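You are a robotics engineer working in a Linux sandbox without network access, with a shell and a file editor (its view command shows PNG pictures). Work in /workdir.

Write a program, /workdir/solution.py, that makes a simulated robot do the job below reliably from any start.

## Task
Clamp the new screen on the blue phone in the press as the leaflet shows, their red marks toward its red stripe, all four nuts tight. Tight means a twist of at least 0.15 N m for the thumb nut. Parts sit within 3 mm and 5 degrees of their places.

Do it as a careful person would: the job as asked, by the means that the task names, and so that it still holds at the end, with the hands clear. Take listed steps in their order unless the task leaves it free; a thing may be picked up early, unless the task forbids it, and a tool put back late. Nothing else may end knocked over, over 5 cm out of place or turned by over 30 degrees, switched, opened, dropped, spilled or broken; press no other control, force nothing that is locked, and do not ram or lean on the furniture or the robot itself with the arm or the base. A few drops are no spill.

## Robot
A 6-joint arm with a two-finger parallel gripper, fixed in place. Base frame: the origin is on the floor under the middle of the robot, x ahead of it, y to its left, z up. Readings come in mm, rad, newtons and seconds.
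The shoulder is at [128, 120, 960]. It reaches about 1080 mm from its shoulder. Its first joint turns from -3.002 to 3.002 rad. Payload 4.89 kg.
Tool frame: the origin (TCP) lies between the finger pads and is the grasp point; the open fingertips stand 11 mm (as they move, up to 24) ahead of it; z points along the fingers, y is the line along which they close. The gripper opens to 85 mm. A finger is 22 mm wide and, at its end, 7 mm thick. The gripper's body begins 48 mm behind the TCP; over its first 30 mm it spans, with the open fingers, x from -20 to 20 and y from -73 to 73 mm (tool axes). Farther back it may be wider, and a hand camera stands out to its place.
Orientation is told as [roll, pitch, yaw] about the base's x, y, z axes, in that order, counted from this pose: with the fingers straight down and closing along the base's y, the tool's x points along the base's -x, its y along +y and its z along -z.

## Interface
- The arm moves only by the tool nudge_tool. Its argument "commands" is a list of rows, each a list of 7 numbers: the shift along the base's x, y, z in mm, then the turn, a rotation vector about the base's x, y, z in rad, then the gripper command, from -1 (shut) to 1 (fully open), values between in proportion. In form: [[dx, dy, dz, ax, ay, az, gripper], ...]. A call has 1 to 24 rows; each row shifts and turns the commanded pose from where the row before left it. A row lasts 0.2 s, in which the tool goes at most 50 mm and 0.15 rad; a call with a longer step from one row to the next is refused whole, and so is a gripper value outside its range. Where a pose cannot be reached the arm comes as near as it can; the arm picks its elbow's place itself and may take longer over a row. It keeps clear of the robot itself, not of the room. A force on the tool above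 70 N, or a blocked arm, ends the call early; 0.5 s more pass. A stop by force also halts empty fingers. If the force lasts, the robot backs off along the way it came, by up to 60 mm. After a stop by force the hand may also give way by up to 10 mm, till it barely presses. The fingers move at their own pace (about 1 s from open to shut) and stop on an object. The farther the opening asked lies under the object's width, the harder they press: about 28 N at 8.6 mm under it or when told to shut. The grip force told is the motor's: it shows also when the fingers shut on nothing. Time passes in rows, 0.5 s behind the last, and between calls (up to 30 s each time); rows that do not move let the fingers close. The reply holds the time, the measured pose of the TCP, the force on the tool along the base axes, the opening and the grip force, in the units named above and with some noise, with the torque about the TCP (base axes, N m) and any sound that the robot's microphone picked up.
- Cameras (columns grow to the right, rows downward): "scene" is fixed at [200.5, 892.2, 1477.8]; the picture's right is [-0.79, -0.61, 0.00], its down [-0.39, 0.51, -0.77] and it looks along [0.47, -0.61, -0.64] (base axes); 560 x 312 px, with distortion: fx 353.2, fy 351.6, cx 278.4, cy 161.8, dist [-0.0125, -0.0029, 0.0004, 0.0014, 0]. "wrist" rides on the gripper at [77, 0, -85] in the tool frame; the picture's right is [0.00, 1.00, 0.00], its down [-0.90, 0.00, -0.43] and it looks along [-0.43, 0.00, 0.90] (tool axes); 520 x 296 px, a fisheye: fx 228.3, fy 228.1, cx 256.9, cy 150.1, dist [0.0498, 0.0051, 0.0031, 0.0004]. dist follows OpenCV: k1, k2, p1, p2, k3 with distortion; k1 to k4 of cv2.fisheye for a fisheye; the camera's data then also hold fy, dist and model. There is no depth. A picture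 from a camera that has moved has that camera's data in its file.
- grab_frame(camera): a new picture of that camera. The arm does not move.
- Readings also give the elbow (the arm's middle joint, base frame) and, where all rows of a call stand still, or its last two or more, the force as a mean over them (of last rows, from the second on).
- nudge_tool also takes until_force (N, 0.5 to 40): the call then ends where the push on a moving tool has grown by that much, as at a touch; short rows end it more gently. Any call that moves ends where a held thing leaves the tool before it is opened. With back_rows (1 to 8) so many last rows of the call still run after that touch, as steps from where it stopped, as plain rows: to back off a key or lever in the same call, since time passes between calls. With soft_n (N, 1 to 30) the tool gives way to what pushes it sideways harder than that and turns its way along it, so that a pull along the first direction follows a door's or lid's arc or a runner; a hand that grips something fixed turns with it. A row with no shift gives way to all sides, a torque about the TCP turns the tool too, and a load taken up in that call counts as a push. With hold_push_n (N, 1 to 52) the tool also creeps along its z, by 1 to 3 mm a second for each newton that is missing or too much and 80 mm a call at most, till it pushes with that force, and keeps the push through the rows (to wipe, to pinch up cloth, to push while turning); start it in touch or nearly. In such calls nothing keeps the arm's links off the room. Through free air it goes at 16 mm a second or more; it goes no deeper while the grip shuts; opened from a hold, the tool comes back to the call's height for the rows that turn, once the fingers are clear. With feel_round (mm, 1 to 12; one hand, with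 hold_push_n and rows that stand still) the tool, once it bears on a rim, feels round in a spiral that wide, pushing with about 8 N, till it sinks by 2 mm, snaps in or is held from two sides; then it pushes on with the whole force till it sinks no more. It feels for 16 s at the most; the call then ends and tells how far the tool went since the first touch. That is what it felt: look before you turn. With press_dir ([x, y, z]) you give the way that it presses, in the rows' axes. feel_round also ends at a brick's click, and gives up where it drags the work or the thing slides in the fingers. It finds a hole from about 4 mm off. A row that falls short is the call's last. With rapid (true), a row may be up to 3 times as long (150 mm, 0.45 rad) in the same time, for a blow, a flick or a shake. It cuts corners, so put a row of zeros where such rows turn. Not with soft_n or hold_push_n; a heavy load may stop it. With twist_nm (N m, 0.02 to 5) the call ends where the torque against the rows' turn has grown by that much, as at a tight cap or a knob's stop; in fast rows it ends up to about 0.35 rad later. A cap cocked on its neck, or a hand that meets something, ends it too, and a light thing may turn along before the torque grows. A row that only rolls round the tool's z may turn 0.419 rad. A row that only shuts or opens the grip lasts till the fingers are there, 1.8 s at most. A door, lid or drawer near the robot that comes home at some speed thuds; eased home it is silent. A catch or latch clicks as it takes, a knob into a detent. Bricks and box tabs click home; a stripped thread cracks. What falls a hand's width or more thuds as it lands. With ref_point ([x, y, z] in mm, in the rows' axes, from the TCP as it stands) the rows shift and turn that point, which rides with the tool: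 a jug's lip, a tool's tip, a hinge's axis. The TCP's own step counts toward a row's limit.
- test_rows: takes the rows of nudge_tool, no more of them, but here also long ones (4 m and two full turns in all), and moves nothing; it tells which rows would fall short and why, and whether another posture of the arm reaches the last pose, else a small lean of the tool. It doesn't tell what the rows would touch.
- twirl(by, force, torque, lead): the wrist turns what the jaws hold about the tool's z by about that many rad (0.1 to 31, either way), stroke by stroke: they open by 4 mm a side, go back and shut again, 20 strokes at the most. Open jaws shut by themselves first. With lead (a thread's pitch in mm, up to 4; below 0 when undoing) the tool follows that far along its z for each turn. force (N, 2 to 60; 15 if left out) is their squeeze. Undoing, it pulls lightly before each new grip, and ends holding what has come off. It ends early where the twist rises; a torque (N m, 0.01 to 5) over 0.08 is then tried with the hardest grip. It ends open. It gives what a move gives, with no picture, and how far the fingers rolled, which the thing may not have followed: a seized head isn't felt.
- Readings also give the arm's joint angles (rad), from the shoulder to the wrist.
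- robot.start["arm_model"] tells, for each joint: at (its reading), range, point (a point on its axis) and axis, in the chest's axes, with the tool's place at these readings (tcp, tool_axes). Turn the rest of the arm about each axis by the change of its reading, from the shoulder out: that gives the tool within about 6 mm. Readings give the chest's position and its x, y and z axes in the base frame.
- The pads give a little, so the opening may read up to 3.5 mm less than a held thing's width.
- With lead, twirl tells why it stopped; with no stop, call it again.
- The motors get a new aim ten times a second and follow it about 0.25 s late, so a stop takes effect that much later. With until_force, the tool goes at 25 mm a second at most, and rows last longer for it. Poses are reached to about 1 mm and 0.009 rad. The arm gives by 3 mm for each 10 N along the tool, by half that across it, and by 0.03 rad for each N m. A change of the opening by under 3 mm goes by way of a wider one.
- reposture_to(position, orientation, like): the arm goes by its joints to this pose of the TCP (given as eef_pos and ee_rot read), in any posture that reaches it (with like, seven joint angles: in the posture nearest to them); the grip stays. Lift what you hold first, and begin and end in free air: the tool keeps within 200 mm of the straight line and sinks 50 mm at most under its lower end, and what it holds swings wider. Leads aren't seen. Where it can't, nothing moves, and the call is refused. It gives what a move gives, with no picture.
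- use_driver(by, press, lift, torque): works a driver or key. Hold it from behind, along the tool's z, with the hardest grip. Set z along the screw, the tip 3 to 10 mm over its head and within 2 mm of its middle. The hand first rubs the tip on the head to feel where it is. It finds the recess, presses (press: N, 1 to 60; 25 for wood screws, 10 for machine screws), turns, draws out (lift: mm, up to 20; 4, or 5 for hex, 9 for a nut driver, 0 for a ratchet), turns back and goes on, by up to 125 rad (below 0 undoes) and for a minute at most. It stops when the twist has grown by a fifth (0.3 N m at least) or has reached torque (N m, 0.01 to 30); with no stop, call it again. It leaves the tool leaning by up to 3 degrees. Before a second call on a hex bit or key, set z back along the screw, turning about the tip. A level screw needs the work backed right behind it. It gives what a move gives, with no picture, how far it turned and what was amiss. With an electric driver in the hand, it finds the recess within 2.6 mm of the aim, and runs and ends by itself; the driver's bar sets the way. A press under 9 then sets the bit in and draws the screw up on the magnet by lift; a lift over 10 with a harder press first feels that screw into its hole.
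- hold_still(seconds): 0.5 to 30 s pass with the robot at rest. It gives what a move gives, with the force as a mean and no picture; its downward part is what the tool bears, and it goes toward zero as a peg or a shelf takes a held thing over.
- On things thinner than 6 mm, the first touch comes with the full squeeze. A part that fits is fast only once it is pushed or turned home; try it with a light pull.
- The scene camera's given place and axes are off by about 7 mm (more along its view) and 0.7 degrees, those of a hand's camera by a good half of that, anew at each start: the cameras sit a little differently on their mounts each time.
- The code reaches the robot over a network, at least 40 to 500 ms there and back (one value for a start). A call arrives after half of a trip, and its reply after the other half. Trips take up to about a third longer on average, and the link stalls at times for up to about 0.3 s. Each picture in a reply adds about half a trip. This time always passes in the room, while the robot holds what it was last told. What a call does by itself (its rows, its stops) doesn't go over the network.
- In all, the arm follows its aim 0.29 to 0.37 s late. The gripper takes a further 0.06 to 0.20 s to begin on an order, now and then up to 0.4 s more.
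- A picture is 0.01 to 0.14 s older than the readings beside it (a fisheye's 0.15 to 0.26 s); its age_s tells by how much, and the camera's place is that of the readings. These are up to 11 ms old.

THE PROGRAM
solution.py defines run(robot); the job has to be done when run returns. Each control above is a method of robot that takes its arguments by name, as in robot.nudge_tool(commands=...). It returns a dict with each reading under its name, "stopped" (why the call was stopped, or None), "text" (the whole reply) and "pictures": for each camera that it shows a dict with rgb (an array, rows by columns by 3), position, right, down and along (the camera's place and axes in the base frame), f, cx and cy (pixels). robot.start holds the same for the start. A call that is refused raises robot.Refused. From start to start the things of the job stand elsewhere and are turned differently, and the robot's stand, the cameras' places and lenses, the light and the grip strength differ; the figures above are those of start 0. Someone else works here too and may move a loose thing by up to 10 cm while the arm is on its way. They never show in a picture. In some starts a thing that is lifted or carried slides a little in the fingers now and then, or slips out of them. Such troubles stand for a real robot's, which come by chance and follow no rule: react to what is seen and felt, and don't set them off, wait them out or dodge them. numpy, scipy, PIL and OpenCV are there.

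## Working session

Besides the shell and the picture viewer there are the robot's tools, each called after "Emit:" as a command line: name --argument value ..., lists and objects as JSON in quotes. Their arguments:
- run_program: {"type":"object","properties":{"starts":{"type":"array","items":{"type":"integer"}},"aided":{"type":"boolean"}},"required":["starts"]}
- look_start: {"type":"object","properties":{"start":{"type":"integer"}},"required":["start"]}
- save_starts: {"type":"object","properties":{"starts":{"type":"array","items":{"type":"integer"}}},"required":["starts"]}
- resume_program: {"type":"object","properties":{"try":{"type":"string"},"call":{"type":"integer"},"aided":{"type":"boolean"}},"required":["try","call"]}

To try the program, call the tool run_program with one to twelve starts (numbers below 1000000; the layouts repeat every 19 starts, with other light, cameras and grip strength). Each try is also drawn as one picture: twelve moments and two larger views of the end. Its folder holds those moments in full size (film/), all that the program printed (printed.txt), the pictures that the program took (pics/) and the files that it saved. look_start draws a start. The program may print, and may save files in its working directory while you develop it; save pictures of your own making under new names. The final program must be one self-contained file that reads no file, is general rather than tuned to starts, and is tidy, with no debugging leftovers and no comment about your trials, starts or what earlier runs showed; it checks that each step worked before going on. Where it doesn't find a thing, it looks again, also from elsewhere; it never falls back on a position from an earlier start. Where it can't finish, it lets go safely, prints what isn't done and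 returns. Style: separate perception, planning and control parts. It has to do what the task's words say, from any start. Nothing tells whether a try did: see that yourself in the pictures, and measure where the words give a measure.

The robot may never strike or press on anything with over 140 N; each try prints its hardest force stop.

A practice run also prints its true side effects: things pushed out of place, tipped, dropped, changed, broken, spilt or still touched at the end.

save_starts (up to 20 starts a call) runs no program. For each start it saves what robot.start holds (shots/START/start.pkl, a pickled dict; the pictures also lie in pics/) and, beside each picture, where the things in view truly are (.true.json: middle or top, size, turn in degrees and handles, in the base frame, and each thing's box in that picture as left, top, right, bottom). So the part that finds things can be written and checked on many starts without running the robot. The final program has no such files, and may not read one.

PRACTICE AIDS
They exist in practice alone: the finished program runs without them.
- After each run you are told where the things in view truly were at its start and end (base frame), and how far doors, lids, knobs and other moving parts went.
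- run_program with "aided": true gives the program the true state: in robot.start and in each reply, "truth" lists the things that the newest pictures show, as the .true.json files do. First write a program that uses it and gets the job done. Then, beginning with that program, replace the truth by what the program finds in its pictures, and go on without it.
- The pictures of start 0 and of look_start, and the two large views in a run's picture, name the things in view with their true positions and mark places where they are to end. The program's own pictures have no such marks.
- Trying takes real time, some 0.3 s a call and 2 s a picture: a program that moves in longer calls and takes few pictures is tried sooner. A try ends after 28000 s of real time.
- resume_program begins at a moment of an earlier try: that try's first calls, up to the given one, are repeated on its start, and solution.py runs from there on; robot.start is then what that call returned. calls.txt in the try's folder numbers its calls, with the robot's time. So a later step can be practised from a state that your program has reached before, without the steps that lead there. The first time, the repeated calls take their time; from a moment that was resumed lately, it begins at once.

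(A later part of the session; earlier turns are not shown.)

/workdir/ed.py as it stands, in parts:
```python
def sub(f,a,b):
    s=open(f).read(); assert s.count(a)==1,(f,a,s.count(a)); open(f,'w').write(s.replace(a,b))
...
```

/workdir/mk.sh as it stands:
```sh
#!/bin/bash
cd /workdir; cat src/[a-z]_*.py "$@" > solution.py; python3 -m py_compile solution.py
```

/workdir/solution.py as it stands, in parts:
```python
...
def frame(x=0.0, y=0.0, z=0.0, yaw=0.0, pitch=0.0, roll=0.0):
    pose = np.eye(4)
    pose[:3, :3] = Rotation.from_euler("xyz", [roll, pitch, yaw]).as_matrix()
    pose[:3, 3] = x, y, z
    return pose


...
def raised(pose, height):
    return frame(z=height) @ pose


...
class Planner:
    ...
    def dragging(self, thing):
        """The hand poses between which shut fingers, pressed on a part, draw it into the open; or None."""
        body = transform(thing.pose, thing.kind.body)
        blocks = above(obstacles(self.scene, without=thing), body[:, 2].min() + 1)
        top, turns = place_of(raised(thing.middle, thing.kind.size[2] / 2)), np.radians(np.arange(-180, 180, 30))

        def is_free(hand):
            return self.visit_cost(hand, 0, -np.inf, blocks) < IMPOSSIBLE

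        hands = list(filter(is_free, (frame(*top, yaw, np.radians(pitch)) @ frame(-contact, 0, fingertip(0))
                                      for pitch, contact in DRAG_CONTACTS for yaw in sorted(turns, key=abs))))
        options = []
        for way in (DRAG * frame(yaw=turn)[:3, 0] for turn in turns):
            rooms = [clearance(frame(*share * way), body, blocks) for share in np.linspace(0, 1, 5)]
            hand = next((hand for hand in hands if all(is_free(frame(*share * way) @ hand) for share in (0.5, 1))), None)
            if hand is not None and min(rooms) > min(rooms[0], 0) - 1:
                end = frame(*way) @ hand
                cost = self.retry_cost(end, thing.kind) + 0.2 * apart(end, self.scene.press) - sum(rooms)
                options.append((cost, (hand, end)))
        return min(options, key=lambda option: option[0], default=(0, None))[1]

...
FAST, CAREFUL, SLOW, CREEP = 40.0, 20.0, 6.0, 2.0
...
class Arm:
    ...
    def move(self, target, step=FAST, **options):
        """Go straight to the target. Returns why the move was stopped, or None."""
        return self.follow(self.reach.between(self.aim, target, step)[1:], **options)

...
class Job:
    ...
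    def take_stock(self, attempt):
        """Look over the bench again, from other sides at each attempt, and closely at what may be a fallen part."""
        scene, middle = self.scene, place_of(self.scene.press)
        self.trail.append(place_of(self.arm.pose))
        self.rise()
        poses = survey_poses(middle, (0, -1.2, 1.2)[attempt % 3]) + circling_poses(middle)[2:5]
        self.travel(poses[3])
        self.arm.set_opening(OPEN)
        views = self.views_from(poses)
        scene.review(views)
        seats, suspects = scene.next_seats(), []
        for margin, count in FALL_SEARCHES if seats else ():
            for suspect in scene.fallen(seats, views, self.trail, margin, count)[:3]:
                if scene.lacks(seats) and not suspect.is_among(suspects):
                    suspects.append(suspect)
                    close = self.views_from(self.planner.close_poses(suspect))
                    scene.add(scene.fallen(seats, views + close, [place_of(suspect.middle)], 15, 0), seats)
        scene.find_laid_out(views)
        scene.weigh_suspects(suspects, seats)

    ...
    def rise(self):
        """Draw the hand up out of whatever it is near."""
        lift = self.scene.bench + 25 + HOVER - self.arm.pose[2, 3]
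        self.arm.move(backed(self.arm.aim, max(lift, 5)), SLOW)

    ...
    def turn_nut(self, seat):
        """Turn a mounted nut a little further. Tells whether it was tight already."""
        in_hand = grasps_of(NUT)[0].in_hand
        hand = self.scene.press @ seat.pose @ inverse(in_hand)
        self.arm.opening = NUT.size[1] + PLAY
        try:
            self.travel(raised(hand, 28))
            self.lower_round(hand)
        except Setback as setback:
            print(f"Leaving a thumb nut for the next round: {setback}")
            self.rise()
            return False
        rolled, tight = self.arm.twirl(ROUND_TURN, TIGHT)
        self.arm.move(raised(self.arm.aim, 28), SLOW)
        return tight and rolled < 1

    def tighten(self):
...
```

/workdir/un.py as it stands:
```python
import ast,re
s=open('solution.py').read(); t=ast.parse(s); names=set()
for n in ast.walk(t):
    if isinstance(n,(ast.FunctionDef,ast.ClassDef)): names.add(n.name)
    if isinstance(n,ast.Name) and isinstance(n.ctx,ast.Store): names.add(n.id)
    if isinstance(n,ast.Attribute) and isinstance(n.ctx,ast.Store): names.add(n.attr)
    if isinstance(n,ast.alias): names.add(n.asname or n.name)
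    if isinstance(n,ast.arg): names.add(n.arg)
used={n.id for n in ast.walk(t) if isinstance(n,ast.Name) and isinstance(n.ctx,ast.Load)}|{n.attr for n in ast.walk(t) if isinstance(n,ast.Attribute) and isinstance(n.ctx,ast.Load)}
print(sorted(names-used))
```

```bash
cd /workdir && cat ed.py && python3 - <<'E'
from ed import *
sub(G,"""            hand = next((hand for hand in hands if all(is_free(frame(*share * way) @ hand) for share in (0.5, 1))), None)
""","""            able = (hand for hand in hands if all(is_free(frame(*share * way) @ hand) for share in (0.5, 1)))
            hand = next(able, None)
""")
sub(P,"""            self.rise()
            return False
        rolled""","""            self.arm.move(raised(self.arm.aim, 28), SLOW)
            return False
        rolled""")
E
./mk.sh && python3 un.py; awk 'length>120' solution.py | wc -l; wc -l solution.py; rm -rf src_022; cp -r src src_022; cp solution.py src_022/solution_plain.py; sed -n 1,60p solution.py
```

```text
def sub(f,a,b):
    s=open(f).read(); assert s.count(a)==1,(f,a,s.count(a)); open(f,'w').write(s.replace(a,b))
def between(f,a,b,new):
    s=open(f).read(); i=s.index(a); j=s.index(b,i) if b else len(s); open(f,'w').write(s[:i]+new+s[j:])
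A,B,C,D,E,G,M,P=['src/'+n+'.py' for n in ('a_geometry','b_parts','c_view','d_search','e_scene','g_plan','m_arm','p_job')]
['_', '__init__', 'run']
0
1942 solution.py
"""Clamp the new screen on the blue phone in the screen press, as the leaflet shows.

Leaflet order: four corner stops, phone, screen, rubber pad, pressure plate,
two clamp bars, four washers, four thumb nuts.

Lengths are in mm and angles in rad. A pose is a 4x4 matrix in the base frame. A part's
frame has its origin in the middle of its underside. The hand frame has its origin at the
TCP, y along the closing line, z up the fingers and the camera on its -x side.
"""
import itertools
from collections import Counter
from contextlib import suppress
from dataclasses import dataclass, replace
from functools import cached_property, lru_cache

import cv2
import numpy as np
from scipy.fft import fft2, ifft2
from scipy.linalg import eigvalsh
from scipy.ndimage import gaussian_filter1d
from scipy.optimize import linear_sum_assignment
from scipy.spatial.transform import Rotation

# ======================================================================================
# Geometry of the hand and of the parts
# ======================================================================================


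def frame(x=0.0, y=0.0, z=0.0, yaw=0.0, pitch=0.0, roll=0.0):
    pose = np.eye(4)
    pose[:3, :3] = Rotation.from_euler("xyz", [roll, pitch, yaw]).as_matrix()
    pose[:3, 3] = x, y, z
    return pose


def twist(vector):
    """Pose from a shift and a rotation vector."""
    pose = np.eye(4)
    pose[:3, :3] = Rotation.from_rotvec(vector[3:]).as_matrix()
    pose[:3, 3] = vector[:3]
    return pose


def inverse(pose):
    return np.linalg.inv(pose)


def transform(pose, points):
    return np.asarray(points, float) @ pose[:3, :3].T + pose[:3, 3]


def raised(pose, height):
    return frame(z=height) @ pose


def at_height(pose, z):
    return raised(pose, z - pose[2, 3])


def at_place(pose, place):
```

Emit:
run_program --starts '[109,110,111,112,113,114,115,116,117,118,119,120]' --aided false

```text
start 109: the program ran to its end; ended at 1666 s after 693 calls; force stops 0; side effects: none; picture: runs/022_start109/film.png
truly, at the start (base frame, mm): blue phone middle [713.0, 452.0, 756.0], turned -96.0 degrees; new screen middle [722.0, 544.0, 753.0], turned -96.0 degrees; yellow rubber pad middle [866.0, 436.0, 754.0], turned -96.0 degrees; pressure plate middle [876.0, 528.0, 756.0], turned -96.0 degrees; clamp bar middle [884.0, 156.0, 744.0], turned -90.0 degrees; clamp bar middle [934.0, 181.0, 744.0], turned -92.0 degrees; corner stop middle [737.0, 221.0, 749.0], turned -22.0 degrees; nylon washer middle [828.0, 180.0, 754.0], turned -88.0 degrees; corner stop middle [691.0, 152.0, 749.0], turned -109.0 degrees; nylon washer middle [829.0, 134.0, 754.0], turned -88.0 degrees; corner stop middle [930.0, 294.0, 749.0], turned 147.0 degrees; nylon washer middle [831.0, 88.0, 754.0], turned -88.0 degrees; corner stop middle [665.0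, 293.0, 749.0], turned 147.0 degrees; nylon washer middle [832.0, 42.0, 754.0], turned -88.0 degrees; thumb nut middle [925.0, 14.0, 748.0], turned -150.0 degrees; thumb nut middle [668.0, 237.0, 748.0], turned 101.0 degrees
truly, at the end (base frame, mm): blue phone middle [819.0, 306.0, 755.0], turned -90.0 degrees; new screen middle [818.0, 304.0, 761.0], turned -90.0 degrees; yellow rubber pad middle [819.0, 304.0, 764.0], turned -90.0 degrees; pressure plate middle [818.0, 304.0, 771.0], turned -90.0 degrees; clamp bar middle [789.0, 305.0, 779.0], turned -90.0 degrees; clamp bar middle [849.0, 305.0, 779.0], turned -90.0 degrees; corner stop middle [751.0, 336.0, 761.0], turned -90.0 degrees; corner stop middle [751.0, 274.0, 762.0], turned -1.0 degrees; corner stop middle [885.0, 336.0, 761.0], turned -180.0 degrees; corner stop middle [885.0, 274.0, 761.0], turned 90.0 degrees; thumb nut middle [788.0, 353.0, 796.0], turned -163.0 degrees; thumb nut middle [848.0, 257.0, 796.0], turned 76.0 degrees; thumb nut middle [848.0, 353.0, 796.0], turned -101.0 degrees; thumb nut middle [788.0, 257.0, 796.0], turned 113.0 degrees; press parts mat middle [794.0, 490.0, 746.0], turned -96.0 degrees; washer mat middle [830.0, 111.0, 746.0], turned -88.0 degrees
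Looking again: the clamp bar isn't in the fingers
The screen is clamped and all four nuts are tight.

start 110: the program ran to its end; ended at 1536 s after 684 calls; force stops 0; side effects: none; picture: runs/022_start110/film.png
truly, at the start (base frame, mm): blue phone middle [554.0, 557.0, 756.0], turned -92.0 degrees; new screen middle [557.0, 649.0, 753.0], turned -92.0 degrees; yellow rubber pad middle [708.0, 553.0, 754.0], turned -92.0 degrees; pressure plate middle [711.0, 645.0, 756.0], turned -92.0 degrees; clamp bar middle [738.0, 231.0, 744.0], turned -94.0 degrees; clamp bar middle [782.0, 235.0, 744.0], turned -91.0 degrees; corner stop middle [520.0, 247.0, 749.0], turned -118.0 degrees; nylon washer middle [677.0, 286.0, 754.0], turned -93.0 degrees; corner stop middle [614.0, 308.0, 749.0], turned 17.0 degrees; nylon washer middle [675.0, 240.0, 754.0], turned -93.0 degrees; corner stop middle [843.0, 142.0, 749.0], turned 162.0 degrees; nylon washer middle [672.0, 195.0, 754.0], turned -93.0 degrees; corner stop middle [519.0, 362.0, 749.0], turned 163.0 degrees; nylon washer middle [670.0, 149.0, 754.0], turned -93.0 degrees; thumb nut middle [767.0, 114.0, 748.0], turned 64.0 degrees; thumb nut middle [553.0, 184.0, 748.0], turned -32.0 degrees
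truly, at the end (base frame, mm): blue phone middle [669.0, 405.0, 755.0], turned -90.0 degrees; new screen middle [668.0, 404.0, 761.0], turned -90.0 degrees; yellow rubber pad middle [668.0, 404.0, 764.0], turned -90.0 degrees; pressure plate middle [668.0, 404.0, 771.0], turned -90.0 degrees; clamp bar middle [639.0, 405.0, 779.0], turned 90.0 degrees; clamp bar middle [698.0, 405.0, 779.0], turned 90.0 degrees; corner stop middle [601.0, 435.0, 761.0], turned -92.0 degrees; corner stop middle [601.0, 374.0, 762.0], turned -1.0 degrees; corner stop middle [735.0, 374.0, 761.0], turned 90.0 degrees; corner stop middle [735.0, 435.0, 761.0], turned -177.0 degrees; thumb nut middle [698.0, 453.0, 796.0], turned 55.0 degrees; thumb nut middle [638.0, 453.0, 796.0], turned -53.0 degrees; thumb nut middle [698.0, 357.0, 796.0], turned -116.0 degrees; thumb nut middle [638.0, 357.0, 796.0], turned 60.0 degrees; press parts mat middle [632.0, 601.0, 746.0], turned -92.0 degrees; washer mat middle [673.0, 217.0, 746.0], turned -93.0 degrees
Looking again: the corner stop isn't where it was
The screen is clamped and all four nuts are tight.

start 111: the program ran to its end; ended at 1547 s after 693 calls; force stops 0; side effects: none; picture: runs/022_start111/film.png
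truly, at the start (base frame, mm): blue phone middle [675.0, 491.0, 756.0], turned -90.0 degrees; new screen middle [676.0, 583.0, 753.0], turned -90.0 degrees; yellow rubber pad middle [829.0, 491.0, 754.0], turned -90.0 degrees; pressure plate middle [830.0, 583.0, 756.0], turned -90.0 degrees; clamp bar middle [828.0, 191.0, 744.0], turned -85.0 degrees; clamp bar middle [878.0, 243.0, 744.0], turned -96.0 degrees; corner stop middle [694.0, 76.0, 749.0], turned 26.0 degrees; nylon washer middle [772.0, 249.0, 754.0], turned -88.0 degrees; corner stop middle [715.0, 227.0, 749.0], turned 88.0 degrees; nylon washer middle [774.0, 203.0, 754.0], turned -88.0 degrees; corner stop middle [668.0, 125.0, 749.0], turned -76.0 degrees; nylon washer middle [776.0, 157.0, 754.0], turned -88.0 degrees; corner stop middle [642.0, 61.0, 749.0], turned 83.0 degrees; nylon washer middle [778.0, 111.0, 754.0], turned -88.0 degrees; thumb nut middle [594.0, 65.0, 748.0], turned -31.0 degrees; thumb nut middle [613.0, 169.0, 748.0], turned 5.0 degrees
truly, at the end (base frame, mm): blue phone middle [768.0, 354.0, 755.0], turned -90.0 degrees; yellow rubber pad middle [768.0, 354.0, 764.0], turned -90.0 degrees; pressure plate middle [768.0, 355.0, 771.0], turned -90.0 degrees; clamp bar middle [738.0, 355.0, 779.0], turned -90.0 degrees; clamp bar middle [798.0, 354.0, 779.0], turned 90.0 degrees; corner stop middle [701.0, 324.0, 761.0], turned 0.0 degrees; corner stop middle [835.0, 385.0, 761.0], turned -178.0 degrees; corner stop middle [701.0, 385.0, 761.0], turned -90.0 degrees; corner stop middle [835.0, 324.0, 761.0], turned 91.0 degrees; thumb nut middle [798.0, 403.0, 796.0], turned -35.0 degrees; thumb nut middle [738.0, 307.0, 796.0], turned -6.0 degrees; thumb nut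 middle [738.0, 403.0, 796.0], turned -113.0 degrees; thumb nut middle [798.0, 307.0, 796.0], turned 56.0 degrees; press parts mat middle [752.0, 537.0, 746.0], turned -90.0 degrees; washer mat middle [775.0, 180.0, 746.0], turned -88.0 degrees; screen press leaflet middle [982.0, 355.0, 885.0], turned -90.0 degrees
Looking again: the blue phone isn't in the fingers
The screen is clamped and all four nuts are tight.

start 112: the program ran to its end; ended at 1603 s after 659 calls; force stops 0; side effects: none; picture: runs/022_start112/film.png
truly, at the start (base frame, mm): blue phone middle [659.0, 400.0, 756.0], turned -88.0 degrees; new screen middle [656.0, 492.0, 753.0], turned -88.0 degrees; yellow rubber pad middle [813.0, 405.0, 754.0], turned -88.0 degrees; pressure plate middle [810.0, 497.0, 756.0], turned -88.0 degrees; clamp bar middle [830.0, 69.0, 744.0], turned -85.0 degrees; clamp bar middle [875.0, 85.0, 744.0], turned -90.0 degrees; corner stop middle [652.0, 193.0, 749.0], turned -154.0 degrees; nylon washer middle [756.0, 168.0, 754.0], turned -86.0 degrees; corner stop middle [621.0, 310.0, 749.0], turned -146.0 degrees; nylon washer middle [760.0, 122.0, 754.0], turned -86.0 degrees; corner stop middle [977.0, -9.0, 749.0], turned -17.0 degrees; nylon washer middle [763.0, 76.0, 754.0], turned -86.0 degrees; corner stop middle [654.0, 143.0, 749.0], turned -178.0 degrees; nylon washer middle [766.0, 30.0, 754.0], turned -86.0 degrees; thumb nut middle [704.0, 171.0, 748.0], turned -55.0 degrees; thumb nut middle [664.0, 86.0, 748.0], turned 124.0 degrees
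truly, at the end (base frame, mm): blue phone middle [768.0, 256.0, 755.0], turned -90.0 degrees; yellow rubber pad middle [767.0, 255.0, 764.0], turned -90.0 degrees; pressure plate middle [767.0, 255.0, 771.0], turned -90.0 degrees; clamp bar middle [738.0, 255.0, 779.0], turned -90.0 degrees; clamp bar middle [797.0, 255.0, 779.0], turned 90.0 degrees; corner stop middle [835.0, 286.0, 761.0], turned 179.0 degrees; corner stop middle [701.0, 224.0, 761.0], turned 1.0 degrees; corner stop middle [701.0, 286.0, 761.0], turned -91.0 degrees; corner stop middle [835.0, 225.0, 761.0], turned 89.0 degrees; thumb nut middle [738.0, 207.0, 796.0], turned 22.0 degrees; thumb nut middle [738.0, 303.0, 796.0], turned 118.0 degrees; thumb nut middle [798.0, 207.0, 796.0], turned -111.0 degrees; thumb nut middle [798.0, 303.0, 796.0], turned -13.0 degrees; press parts mat middle [734.0, 448.0, 746.0], turned -88.0 degrees; washer mat middle [761.0, 99.0, 746.0], turned -86.0 degrees; screen press leaflet middle [979.0, 254.0, 885.0], turned -91.0 degrees
The screen is clamped and all four nuts are tight.

start 113: the program ran to its end; ended at 1683 s after 809 calls; force stops 0; side effects: none; picture: runs/022_start113/film.png
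truly, at the start (base frame, mm): blue phone middle [711.0, 485.0, 756.0], turned -93.0 degrees; new screen middle [715.0, 577.0, 753.0], turned -93.0 degrees; yellow rubber pad middle [865.0, 478.0, 754.0], turned -93.0 degrees; pressure plate middle [869.0, 570.0, 756.0], turned -93.0 degrees; clamp bar middle [895.0, 207.0, 744.0], turned -91.0 degrees; clamp bar middle [932.0, 185.0, 744.0], turned -91.0 degrees; corner stop middle [689.0, 152.0, 749.0], turned -148.0 degrees; nylon washer middle [810.0, 245.0, 754.0], turned -84.0 degrees; corner stop middle [956.0, 84.0, 749.0], turned -160.0 degrees; nylon washer middle [814.0, 199.0, 754.0], turned -84.0 degrees; corner stop middle [669.0, 378.0, 749.0], turned 100.0 degrees; nylon washer middle [819.0, 153.0, 754.0], turned -84.0 degrees; corner stop middle [648.0, 204.0, 749.0], turned 66.0 degrees; nylon washer middle [823.0, 108.0, 754.0], turned -84.0 degrees; thumb nut middle [688.0, 328.0, 748.0], turned -4.0 degrees; thumb nut middle [669.0, 78.0, 748.0], turned -150.0 degrees
truly, at the end (base frame, mm): blue phone middle [819.0, 355.0, 755.0], turned -90.0 degrees; pressure plate middle [817.0, 355.0, 771.0], turned -90.0 degrees; clamp bar middle [788.0, 354.0, 779.0], turned 90.0 degrees; clamp bar middle [847.0, 355.0, 779.0], turned 90.0 degrees; corner stop middle [751.0, 386.0, 761.0], turned -91.0 degrees; corner stop middle [885.0, 386.0, 761.0], turned 180.0 degrees; corner stop middle [885.0, 325.0, 761.0], turned 90.0 degrees; corner stop middle [751.0, 324.0, 761.0], turned 1.0 degrees; thumb nut middle [788.0, 403.0, 796.0], turned -19.0 degrees; thumb nut middle [848.0, 307.0, 796.0], turned -172.0 degrees; thumb nut middle [848.0, 403.0, 796.0], turned 99.0 degrees; thumb nut middle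 [788.0, 307.0, 796.0], turned 56.0 degrees; press parts mat middle [790.0, 527.0, 746.0], turned -93.0 degrees; washer mat middle [816.0, 176.0, 746.0], turned -84.0 degrees; screen press leaflet middle [1028.0, 356.0, 885.0], turned -90.0 degrees; fresh battery middle [843.0, 700.0, 754.0], turned -90.0 degrees
Looking again: the corner stop isn't where it was
Looking again: the thumb nut isn't in the fingers
The screen is clamped and all four nuts are tight.

start 114: the program ran to its end; ended at 1630 s after 750 calls; force stops 0; side effects: none; picture: runs/022_start114/film.png
truly, at the start (base frame, mm): blue phone middle [630.0, 542.0, 756.0], turned -91.0 degrees; new screen middle [633.0, 634.0, 753.0], turned -91.0 degrees; yellow rubber pad middle [784.0, 538.0, 754.0], turned -91.0 degrees; pressure plate middle [786.0, 630.0, 756.0], turned -91.0 degrees; clamp bar middle [784.0, 217.0, 744.0], turned -97.0 degrees; clamp bar middle [831.0, 245.0, 744.0], turned -93.0 degrees; corner stop middle [571.0, 460.0, 749.0], turned 6.0 degrees; nylon washer middle [723.0, 296.0, 754.0], turned -90.0 degrees; corner stop middle [878.0, 147.0, 749.0], turned 0.0 degrees; nylon washer middle [723.0, 250.0, 754.0], turned -90.0 degrees; corner stop middle [660.0, 221.0, 749.0], turned 105.0 degrees; nylon washer middle [723.0, 204.0, 754.0], turned -90.0 degrees; corner stop middle [600.0, 141.0, 749.0], turned -10.0 degrees; nylon washer middle [723.0, 158.0, 754.0], turned -90.0 degrees; thumb nut middle [603.0, 282.0, 748.0], turned -27.0 degrees; thumb nut middle [595.0, 375.0, 748.0], turned -81.0 degrees
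truly, at the end (base frame, mm): blue phone middle [718.0, 406.0, 755.0], turned -90.0 degrees; yellow rubber pad middle [718.0, 406.0, 764.0], turned -90.0 degrees; pressure plate middle [718.0, 406.0, 771.0], turned -90.0 degrees; clamp bar middle [689.0, 405.0, 779.0], turned 90.0 degrees; clamp bar middle [748.0, 405.0, 779.0], turned 90.0 degrees; corner stop middle [785.0, 374.0, 761.0], turned 89.0 degrees; corner stop middle [651.0, 436.0, 761.0], turned -90.0 degrees; corner stop middle [785.0, 436.0, 762.0], turned 179.0 degrees; corner stop middle [651.0, 375.0, 761.0], turned 2.0 degrees; thumb nut middle [748.0, 357.0, 796.0], turned -36.0 degrees; thumb nut middle [688.0, 453.0, 795.0], turned -102.0 degrees; thumb nut middle [748.0, 453.0, 795.0], turned 118.0 degrees; thumb nut middle [688.0, 357.0, 796.0], turned -84.0 degrees; press parts mat middle [708.0, 586.0, 746.0], turned -91.0 degrees; washer mat middle [723.0, 227.0, 746.0], turned -90.0 degrees; screen press leaflet middle [932.0, 405.0, 885.0], turned -90.0 degrees
Looking again: the thumb nut isn't in the fingers
The screen is clamped and all four nuts are tight.

start 115: the program ran to its end; ended at 1655 s after 726 calls; force stops 0; side effects: none; picture: runs/022_start115/film.png
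truly, at the start (base frame, mm): blue phone middle [684.0, 487.0, 756.0], turned -89.0 degrees; new screen middle [683.0, 579.0, 753.0], turned -89.0 degrees; yellow rubber pad middle [838.0, 488.0, 754.0], turned -89.0 degrees; pressure plate middle [837.0, 580.0, 756.0], turned -89.0 degrees; clamp bar middle [883.0, 94.0, 744.0], turned 1.0 degrees; clamp bar middle [882.0, 185.0, 744.0], turned -91.0 degrees; corner stop middle [604.0, 317.0, 749.0], turned -123.0 degrees; nylon washer middle [764.0, 248.0, 754.0], turned -90.0 degrees; corner stop middle [684.0, 225.0, 749.0], turned 152.0 degrees; nylon washer middle [764.0, 202.0, 754.0], turned -90.0 degrees; corner stop middle [821.0, 143.0, 749.0], turned 3.0 degrees; nylon washer middle [765.0, 156.0, 754.0], turned -90.0 degrees; corner stop middle [681.0, 174.0, 749.0], turned 122.0 degrees; nylon washer middle [765.0, 110.0, 754.0], turned -90.0 degrees; thumb nut middle [697.0, 275.0, 748.0], turned -109.0 degrees; thumb nut middle [621.0, 393.0, 748.0], turned -141.0 degrees
truly, at the end (base frame, mm): blue phone middle [767.0, 355.0, 755.0], turned -90.0 degrees; yellow rubber pad middle [767.0, 355.0, 764.0], turned -89.0 degrees; pressure plate middle [768.0, 355.0, 771.0], turned -89.0 degrees; clamp bar middle [738.0, 355.0, 779.0], turned -90.0 degrees; clamp bar middle [797.0, 355.0, 779.0], turned 90.0 degrees; corner stop middle [701.0, 385.0, 762.0], turned -91.0 degrees; corner stop middle [835.0, 324.0, 761.0], turned 90.0 degrees; corner stop middle [701.0, 324.0, 762.0], turned 0.0 degrees; corner stop middle [834.0, 386.0, 762.0], turned 178.0 degrees; thumb nut middle [798.0, 307.0, 796.0], turned -54.0 degrees; thumb nut middle [738.0, 403.0, 796.0], turned -150.0 degrees; thumb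 nut middle [738.0, 307.0, 796.0], turned -115.0 degrees; thumb nut middle [798.0, 403.0, 796.0], turned 144.0 degrees; press parts mat middle [760.0, 534.0, 746.0], turned -89.0 degrees; washer mat middle [765.0, 179.0, 746.0], turned -90.0 degrees; screen press leaflet middle [982.0, 355.0, 885.0], turned -90.0 degrees
Looking again: the thumb nut isn't where it was
The screen is clamped and all four nuts are tight.

start 116: the program ran to its end; ended at 1747 s after 633 calls; force stops 0; side effects: none; picture: runs/022_start116/film.png
truly, at the start (base frame, mm): blue phone middle [674.0, 482.0, 756.0], turned -85.0 degrees; new screen middle [666.0, 574.0, 753.0], turned -85.0 degrees; yellow rubber pad middle [828.0, 497.0, 754.0], turned -85.0 degrees; pressure plate middle [819.0, 588.0, 756.0], turned -85.0 degrees; clamp bar middle [841.0, 172.0, 744.0], turned -88.0 degrees; clamp bar middle [885.0, 179.0, 744.0], turned -88.0 degrees; corner stop middle [631.0, 204.0, 749.0], turned 60.0 degrees; nylon washer middle [772.0, 235.0, 754.0], turned -90.0 degrees; corner stop middle [635.0, 383.0, 749.0], turned -174.0 degrees; corner stop middle [655.0, 99.0, 749.0], turned -138.0 degrees; nylon washer middle [772.0, 143.0, 754.0], turned -90.0 degrees; corner stop middle [945.0, 90.0, 749.0], turned 21.0 degrees; thumb nut middle [619.0, 281.0, 748.0], turned 73.0 degrees; thumb nut middle [689.0, 275.0, 748.0], turned -109.0 degrees; thumb nut middle [603.0, 101.0, 748.0], turned 152.0 degrees; thumb nut middle [838.0, 274.0, 748.0], turned -137.0 degrees
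truly, at the end (base frame, mm): blue phone middle [768.0, 355.0, 755.0], turned -90.0 degrees; yellow rubber pad middle [767.0, 355.0, 764.0], turned -90.0 degrees; pressure plate middle [768.0, 354.0, 771.0], turned -90.0 degrees; clamp bar middle [737.0, 354.0, 779.0], turned -90.0 degrees; clamp bar middle [798.0, 356.0, 779.0], turned -90.0 degrees; corner stop middle [835.0, 324.0, 761.0], turned 90.0 degrees; corner stop middle [835.0, 385.0, 761.0], turned -180.0 degrees; corner stop middle [701.0, 386.0, 761.0], turned -90.0 degrees; corner stop middle [701.0, 324.0, 761.0], turned 0.0 degrees; thumb nut middle [738.0, 403.0, 795.0], turned 44.0 degrees; thumb nut middle [738.0, 307.0, 796.0], turned -25.0 degrees; thumb nut middle [798.0, 403.0, 796.0], turned 127.0 degrees; thumb nut middle [798.0, 307.0, 796.0], turned 123.0 degrees; press parts mat middle [747.0, 535.0, 746.0], turned -85.0 degrees; washer mat middle [772.0, 166.0, 746.0], turned -90.0 degrees; screen press leaflet middle [982.0, 355.0, 885.0], turned -90.0 degrees
The screen is clamped and all four nuts are tight.

start 117: the program ran to its end; ended at 1423 s after 583 calls; force stops 0; side effects: none; picture: runs/022_start117/film.png
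truly, at the start (base frame, mm): blue phone middle [616.0, 503.0, 756.0], turned -92.0 degrees; new screen middle [619.0, 595.0, 753.0], turned -92.0 degrees; yellow rubber pad middle [770.0, 498.0, 754.0], turned -92.0 degrees; pressure plate middle [773.0, 590.0, 756.0], turned -92.0 degrees; clamp bar middle [772.0, 166.0, 744.0], turned -86.0 degrees; clamp bar middle [832.0, 202.0, 744.0], turned -88.0 degrees; corner stop middle [565.0, 351.0, 749.0], turned 162.0 degrees; nylon washer middle [723.0, 246.0, 754.0], turned -90.0 degrees; corner stop middle [608.0, 161.0, 749.0], turned -43.0 degrees; nylon washer middle [723.0, 200.0, 754.0], turned -90.0 degrees; corner stop middle [568.0, 267.0, 749.0], turned -106.0 degrees; nylon washer middle [723.0, 154.0, 754.0], turned -90.0 degrees; corner stop middle [560.0, 88.0, 749.0], turned 80.0 degrees; nylon washer middle [723.0, 108.0, 754.0], turned -90.0 degrees; thumb nut middle [641.0, 88.0, 748.0], turned -102.0 degrees; thumb nut middle [641.0, 218.0, 748.0], turned -127.0 degrees
truly, at the end (base frame, mm): blue phone middle [717.0, 355.0, 755.0], turned -90.0 degrees; yellow rubber pad middle [717.0, 355.0, 764.0], turned -90.0 degrees; pressure plate middle [717.0, 354.0, 771.0], turned -90.0 degrees; clamp bar middle [688.0, 355.0, 779.0], turned 90.0 degrees; clamp bar middle [748.0, 355.0, 779.0], turned 90.0 degrees; corner stop middle [784.0, 385.0, 761.0], turned 180.0 degrees; corner stop middle [651.0, 324.0, 762.0], turned 0.0 degrees; corner stop middle [651.0, 386.0, 761.0], turned -91.0 degrees; corner stop middle [784.0, 324.0, 761.0], turned 91.0 degrees; thumb nut middle [748.0, 403.0, 796.0], turned -120.0 degrees; thumb nut middle [748.0, 307.0, 796.0], turned -159.0 degrees;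 thumb nut middle [688.0, 403.0, 796.0], turned 18.0 degrees; thumb nut middle [688.0, 307.0, 796.0], turned -91.0 degrees; press parts mat middle [694.0, 547.0, 746.0], turned -92.0 degrees; washer mat middle [723.0, 177.0, 746.0], turned -90.0 degrees; screen press leaflet middle [932.0, 355.0, 885.0], turned -90.0 degrees
The screen is clamped and all four nuts are tight.

start 118: the program ran to its end; ended at 1629 s after 699 calls; force stops 0; side effects: none; picture: runs/022_start118/film.png
truly, at the start (base frame, mm): blue phone middle [676.0, 399.0, 756.0], turned -91.0 degrees; new screen middle [678.0, 491.0, 753.0], turned -91.0 degrees; yellow rubber pad middle [830.0, 396.0, 754.0], turned -91.0 degrees; pressure plate middle [831.0, 488.0, 756.0], turned -91.0 degrees; clamp bar middle [863.0, 118.0, 744.0], turned -117.0 degrees; clamp bar middle [924.0, -2.0, 744.0], turned -25.0 degrees; corner stop middle [716.0, 15.0, 749.0], turned -15.0 degrees; nylon washer middle [783.0, 161.0, 754.0], turned -96.0 degrees; corner stop middle [642.0, 254.0, 749.0], turned -137.0 degrees; nylon washer middle [778.0, 115.0, 754.0], turned -96.0 degrees; corner stop middle [648.0, 32.0, 749.0], turned -96.0 degrees; nylon washer middle [773.0, 70.0, 754.0], turned -96.0 degrees; corner stop middle [633.0, 138.0, 749.0], turned -155.0 degrees; nylon washer middle [768.0, 24.0, 754.0], turned -96.0 degrees; thumb nut middle [701.0, 143.0, 748.0], turned 164.0 degrees; thumb nut middle [710.0, 87.0, 748.0], turned -3.0 degrees
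truly, at the end (base frame, mm): blue phone middle [768.0, 256.0, 755.0], turned -90.0 degrees; yellow rubber pad middle [767.0, 255.0, 764.0], turned -90.0 degrees; pressure plate middle [768.0, 255.0, 771.0], turned -90.0 degrees; clamp bar middle [798.0, 256.0, 779.0], turned 90.0 degrees; clamp bar middle [738.0, 255.0, 779.0], turned -91.0 degrees; corner stop middle [701.0, 225.0, 761.0], turned 0.0 degrees; corner stop middle [701.0, 286.0, 761.0], turned -90.0 degrees; corner stop middle [835.0, 286.0, 761.0], turned 179.0 degrees; corner stop middle [835.0, 225.0, 761.0], turned 90.0 degrees; thumb nut middle [738.0, 207.0, 796.0], turned 153.0 degrees; thumb nut middle [798.0, 303.0, 796.0], turned -22.0 degrees; thumb nut middle [738.0, 303.0, 796.0], turned -104.0 degrees; thumb nut middle [798.0, 207.0, 796.0], turned 154.0 degrees; press parts mat middle [754.0, 444.0, 746.0], turned -91.0 degrees; washer mat middle [776.0, 93.0, 746.0], turned -96.0 degrees; screen press leaflet middle [982.0, 255.0, 885.0], turned -90.0 degrees
The screen is clamped and all four nuts are tight.

start 119: the program ran to its end; ended at 1588 s after 659 calls; force stops 0; side effects: none; picture: runs/022_start119/film.png
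truly, at the start (base frame, mm): blue phone middle [579.0, 562.0, 756.0], turned -90.0 degrees; new screen middle [579.0, 654.0, 753.0], turned -90.0 degrees; yellow rubber pad middle [733.0, 564.0, 754.0], turned -90.0 degrees; pressure plate middle [733.0, 656.0, 756.0], turned -90.0 degrees; clamp bar middle [737.0, 284.0, 744.0], turned -84.0 degrees; clamp bar middle [782.0, 285.0, 744.0], turned -91.0 degrees; corner stop middle [873.0, 192.0, 749.0], turned 2.0 degrees; nylon washer middle [678.0, 327.0, 754.0], turned -93.0 degrees; corner stop middle [516.0, 194.0, 749.0], turned 172.0 degrees; nylon washer middle [676.0, 281.0, 754.0], turned -93.0 degrees; corner stop middle [544.0, 478.0, 749.0], turned -163.0 degrees; nylon washer middle [673.0, 235.0, 754.0], turned -93.0 degrees; corner stop middle [534.0, 312.0, 749.0], turned -15.0 degrees; nylon washer middle [671.0, 189.0, 754.0], turned -93.0 degrees; thumb nut middle [608.0, 322.0, 748.0], turned -109.0 degrees; thumb nut middle [552.0, 389.0, 748.0], turned 175.0 degrees
truly, at the end (base frame, mm): blue phone middle [668.0, 455.0, 755.0], turned -90.0 degrees; new screen middle [668.0, 455.0, 761.0], turned -90.0 degrees; yellow rubber pad middle [668.0, 455.0, 764.0], turned -90.0 degrees; pressure plate middle [668.0, 454.0, 771.0], turned -90.0 degrees; clamp bar middle [638.0, 456.0, 779.0], turned -90.0 degrees; clamp bar middle [698.0, 456.0, 779.0], turned 90.0 degrees; corner stop middle [601.0, 486.0, 761.0], turned -90.0 degrees; corner stop middle [735.0, 424.0, 761.0], turned 91.0 degrees; corner stop middle [735.0, 486.0, 761.0], turned -180.0 degrees; corner stop middle [601.0, 424.0, 761.0], turned 0.0 degrees; thumb nut middle [638.0, 407.0, 796.0], turned -119.0 degrees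; thumb nut middle [698.0, 407.0, 796.0], turned 119.0 degrees; thumb nut middle [698.0, 503.0, 796.0], turned 178.0 degrees; thumb nut middle [638.0, 503.0, 796.0], turned -113.0 degrees; press parts mat middle [656.0, 609.0, 746.0], turned -90.0 degrees; washer mat middle [675.0, 258.0, 746.0], turned -93.0 degrees
The screen is clamped and all four nuts are tight.

start 120: the program ran to its end; ended at 1594 s after 670 calls; force stops 0; side effects: none; picture: runs/022_start120/film.png
truly, at the start (base frame, mm): blue phone middle [685.0, 544.0, 756.0], turned -90.0 degrees; new screen middle [685.0, 636.0, 753.0], turned -90.0 degrees; yellow rubber pad middle [839.0, 544.0, 754.0], turned -90.0 degrees; pressure plate middle [839.0, 636.0, 756.0], turned -90.0 degrees; clamp bar middle [838.0, 204.0, 744.0], turned -91.0 degrees; clamp bar middle [882.0, 235.0, 744.0], turned -91.0 degrees; corner stop middle [624.0, 293.0, 749.0], turned 92.0 degrees; nylon washer middle [762.0, 292.0, 754.0], turned -87.0 degrees; corner stop middle [612.0, 199.0, 749.0], turned -84.0 degrees; nylon washer middle [765.0, 246.0, 754.0], turned -87.0 degrees; corner stop middle [624.0, 355.0, 749.0], turned 0.0 degrees; nylon washer middle [767.0, 200.0, 754.0], turned -87.0 degrees; corner stop middle [694.0, 156.0, 749.0], turned -176.0 degrees; nylon washer middle [770.0, 154.0, 754.0], turned -87.0 degrees; thumb nut middle [593.0, 463.0, 748.0], turned -170.0 degrees; thumb nut middle [875.0, 325.0, 748.0], turned -127.0 degrees
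truly, at the end (base frame, mm): blue phone middle [769.0, 405.0, 755.0], turned -90.0 degrees; pressure plate middle [767.0, 405.0, 771.0], turned -90.0 degrees; clamp bar middle [738.0, 404.0, 779.0], turned 90.0 degrees; clamp bar middle [799.0, 405.0, 779.0], turned 90.0 degrees; corner stop middle [835.0, 374.0, 761.0], turned 90.0 degrees; corner stop middle [701.0, 435.0, 761.0], turned -92.0 degrees; corner stop middle [701.0, 374.0, 762.0], turned 1.0 degrees; corner stop middle [835.0, 435.0, 761.0], turned -180.0 degrees; thumb nut middle [738.0, 357.0, 796.0], turned -178.0 degrees; thumb nut middle [798.0, 357.0, 796.0], turned -124.0 degrees; thumb nut middle [738.0, 453.0, 796.0], turned 0.0 degrees; thumb nut middle [798.0, 453.0, 796.0], turned 89.0 degrees; press parts mat middle [762.0, 590.0, 746.0], turned -90.0 degrees; washer mat middle [766.0, 223.0, 746.0], turned -87.0 degrees; screen press leaflet middle [982.0, 405.0, 885.0], turned -90.0 degrees; fresh battery middle [793.0, 750.0, 754.0], turned -90.0 degrees
The screen is clamped and all four nuts are tight.
```

```bash
cd /workdir && ls runs/022_start109 runs/022_start109/film | head -40 && tail -n 30 runs/022_start109/calls.txt | cut -c1-220 && cmp solution.py src_022/solution_plain.py && echo same
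```

```text
runs/022_start109:
calls.txt
film
film.png
pics
printed.txt
solution.py

runs/022_start109/film:
00_0s.png
01_30s.png
02_109s.png
03_161s.png
04_224s.png
05_323s.png
06_495s.png
07_682s.png
08_962s.png
09_1156s.png
10_1446s.png
11_1666s.png
664 1586.3 s nudge_tool
665 1588.2 s nudge_tool
666 1589.3 s nudge_tool
667 1591.0 s nudge_tool
668 1592.3 s nudge_tool
669 1593.3 s nudge_tool
670 1594.5 s nudge_tool
671 1596.1 s nudge_tool
672 1609.3 s twirl
673 1611.2 s nudge_tool
674 1613.1 s nudge_tool
675 1614.2 s nudge_tool
676 1615.9 s nudge_tool
677 1617.0 s nudge_tool
678 1618.7 s nudge_tool
679 1632.7 s twirl
680 1634.6 s nudge_tool
681 1636.5 s nudge_tool
682 1637.7 s nudge_tool
683 1639.4 s nudge_tool
684 1640.5 s nudge_tool
685 1641.6 s nudge_tool
686 1642.7 s nudge_tool
687 1643.8 s nudge_tool
688 1644.9 s nudge_tool
689 1646.7 s nudge_tool
690 1660.6 s twirl
691 1662.5 s nudge_tool
692 1663.6 s nudge_tool
693 1665.6 s nudge_tool
same
```

View /workdir/runs/022_start111/film.png

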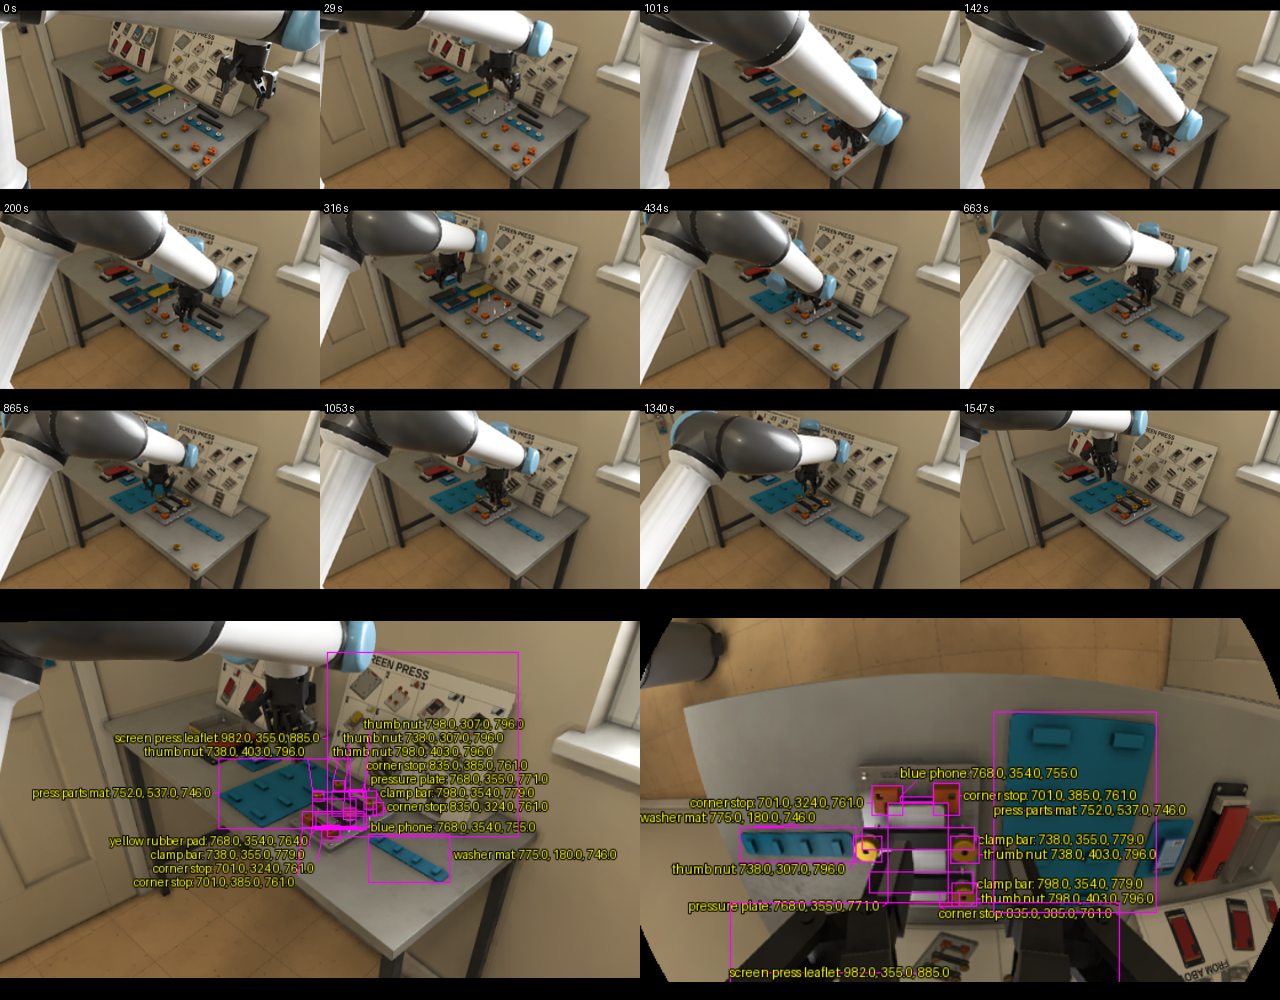

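View /workdir/runs/022_start113/film.png

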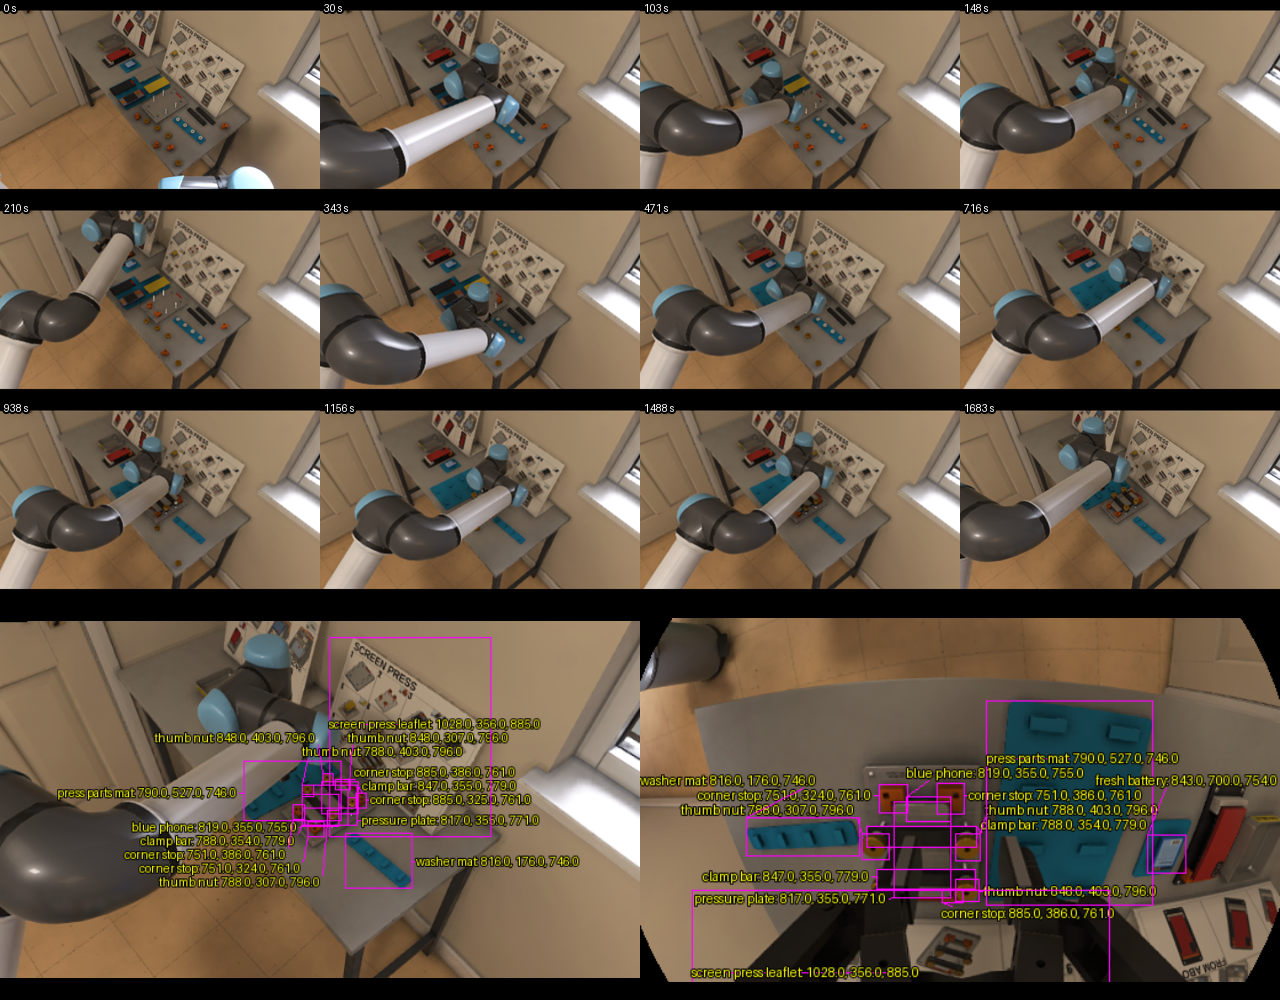

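```bash
cd /workdir && ls runs/022_start111/pics | head -8; ls runs/022_start111/pics | wc -l; cat runs/022_start111/pics/$(ls runs/022_start111/pics | grep wrist.json | sed -n 30p)
```

```text
000_scene.json
000_scene.png
000_wrist.json
000_wrist.png
002_scene.json
002_scene.png
004_wrist.json
004_wrist.png
186
{"position": [619.8, 322.3, 908.6], "right": [-0.0029, 1.0, 0.0046], "down": [0.9137, 0.0008, 0.4064], "along": [0.4064, 0.0053, -0.9137], "f": 228.3, "cx": 256.9, "cy": 150.1, "fy": 228.1, "dist": [0.0498, 0.0051, 0.0031, 0.0004], "model": "fisheye", "age_s": 0.195}
```

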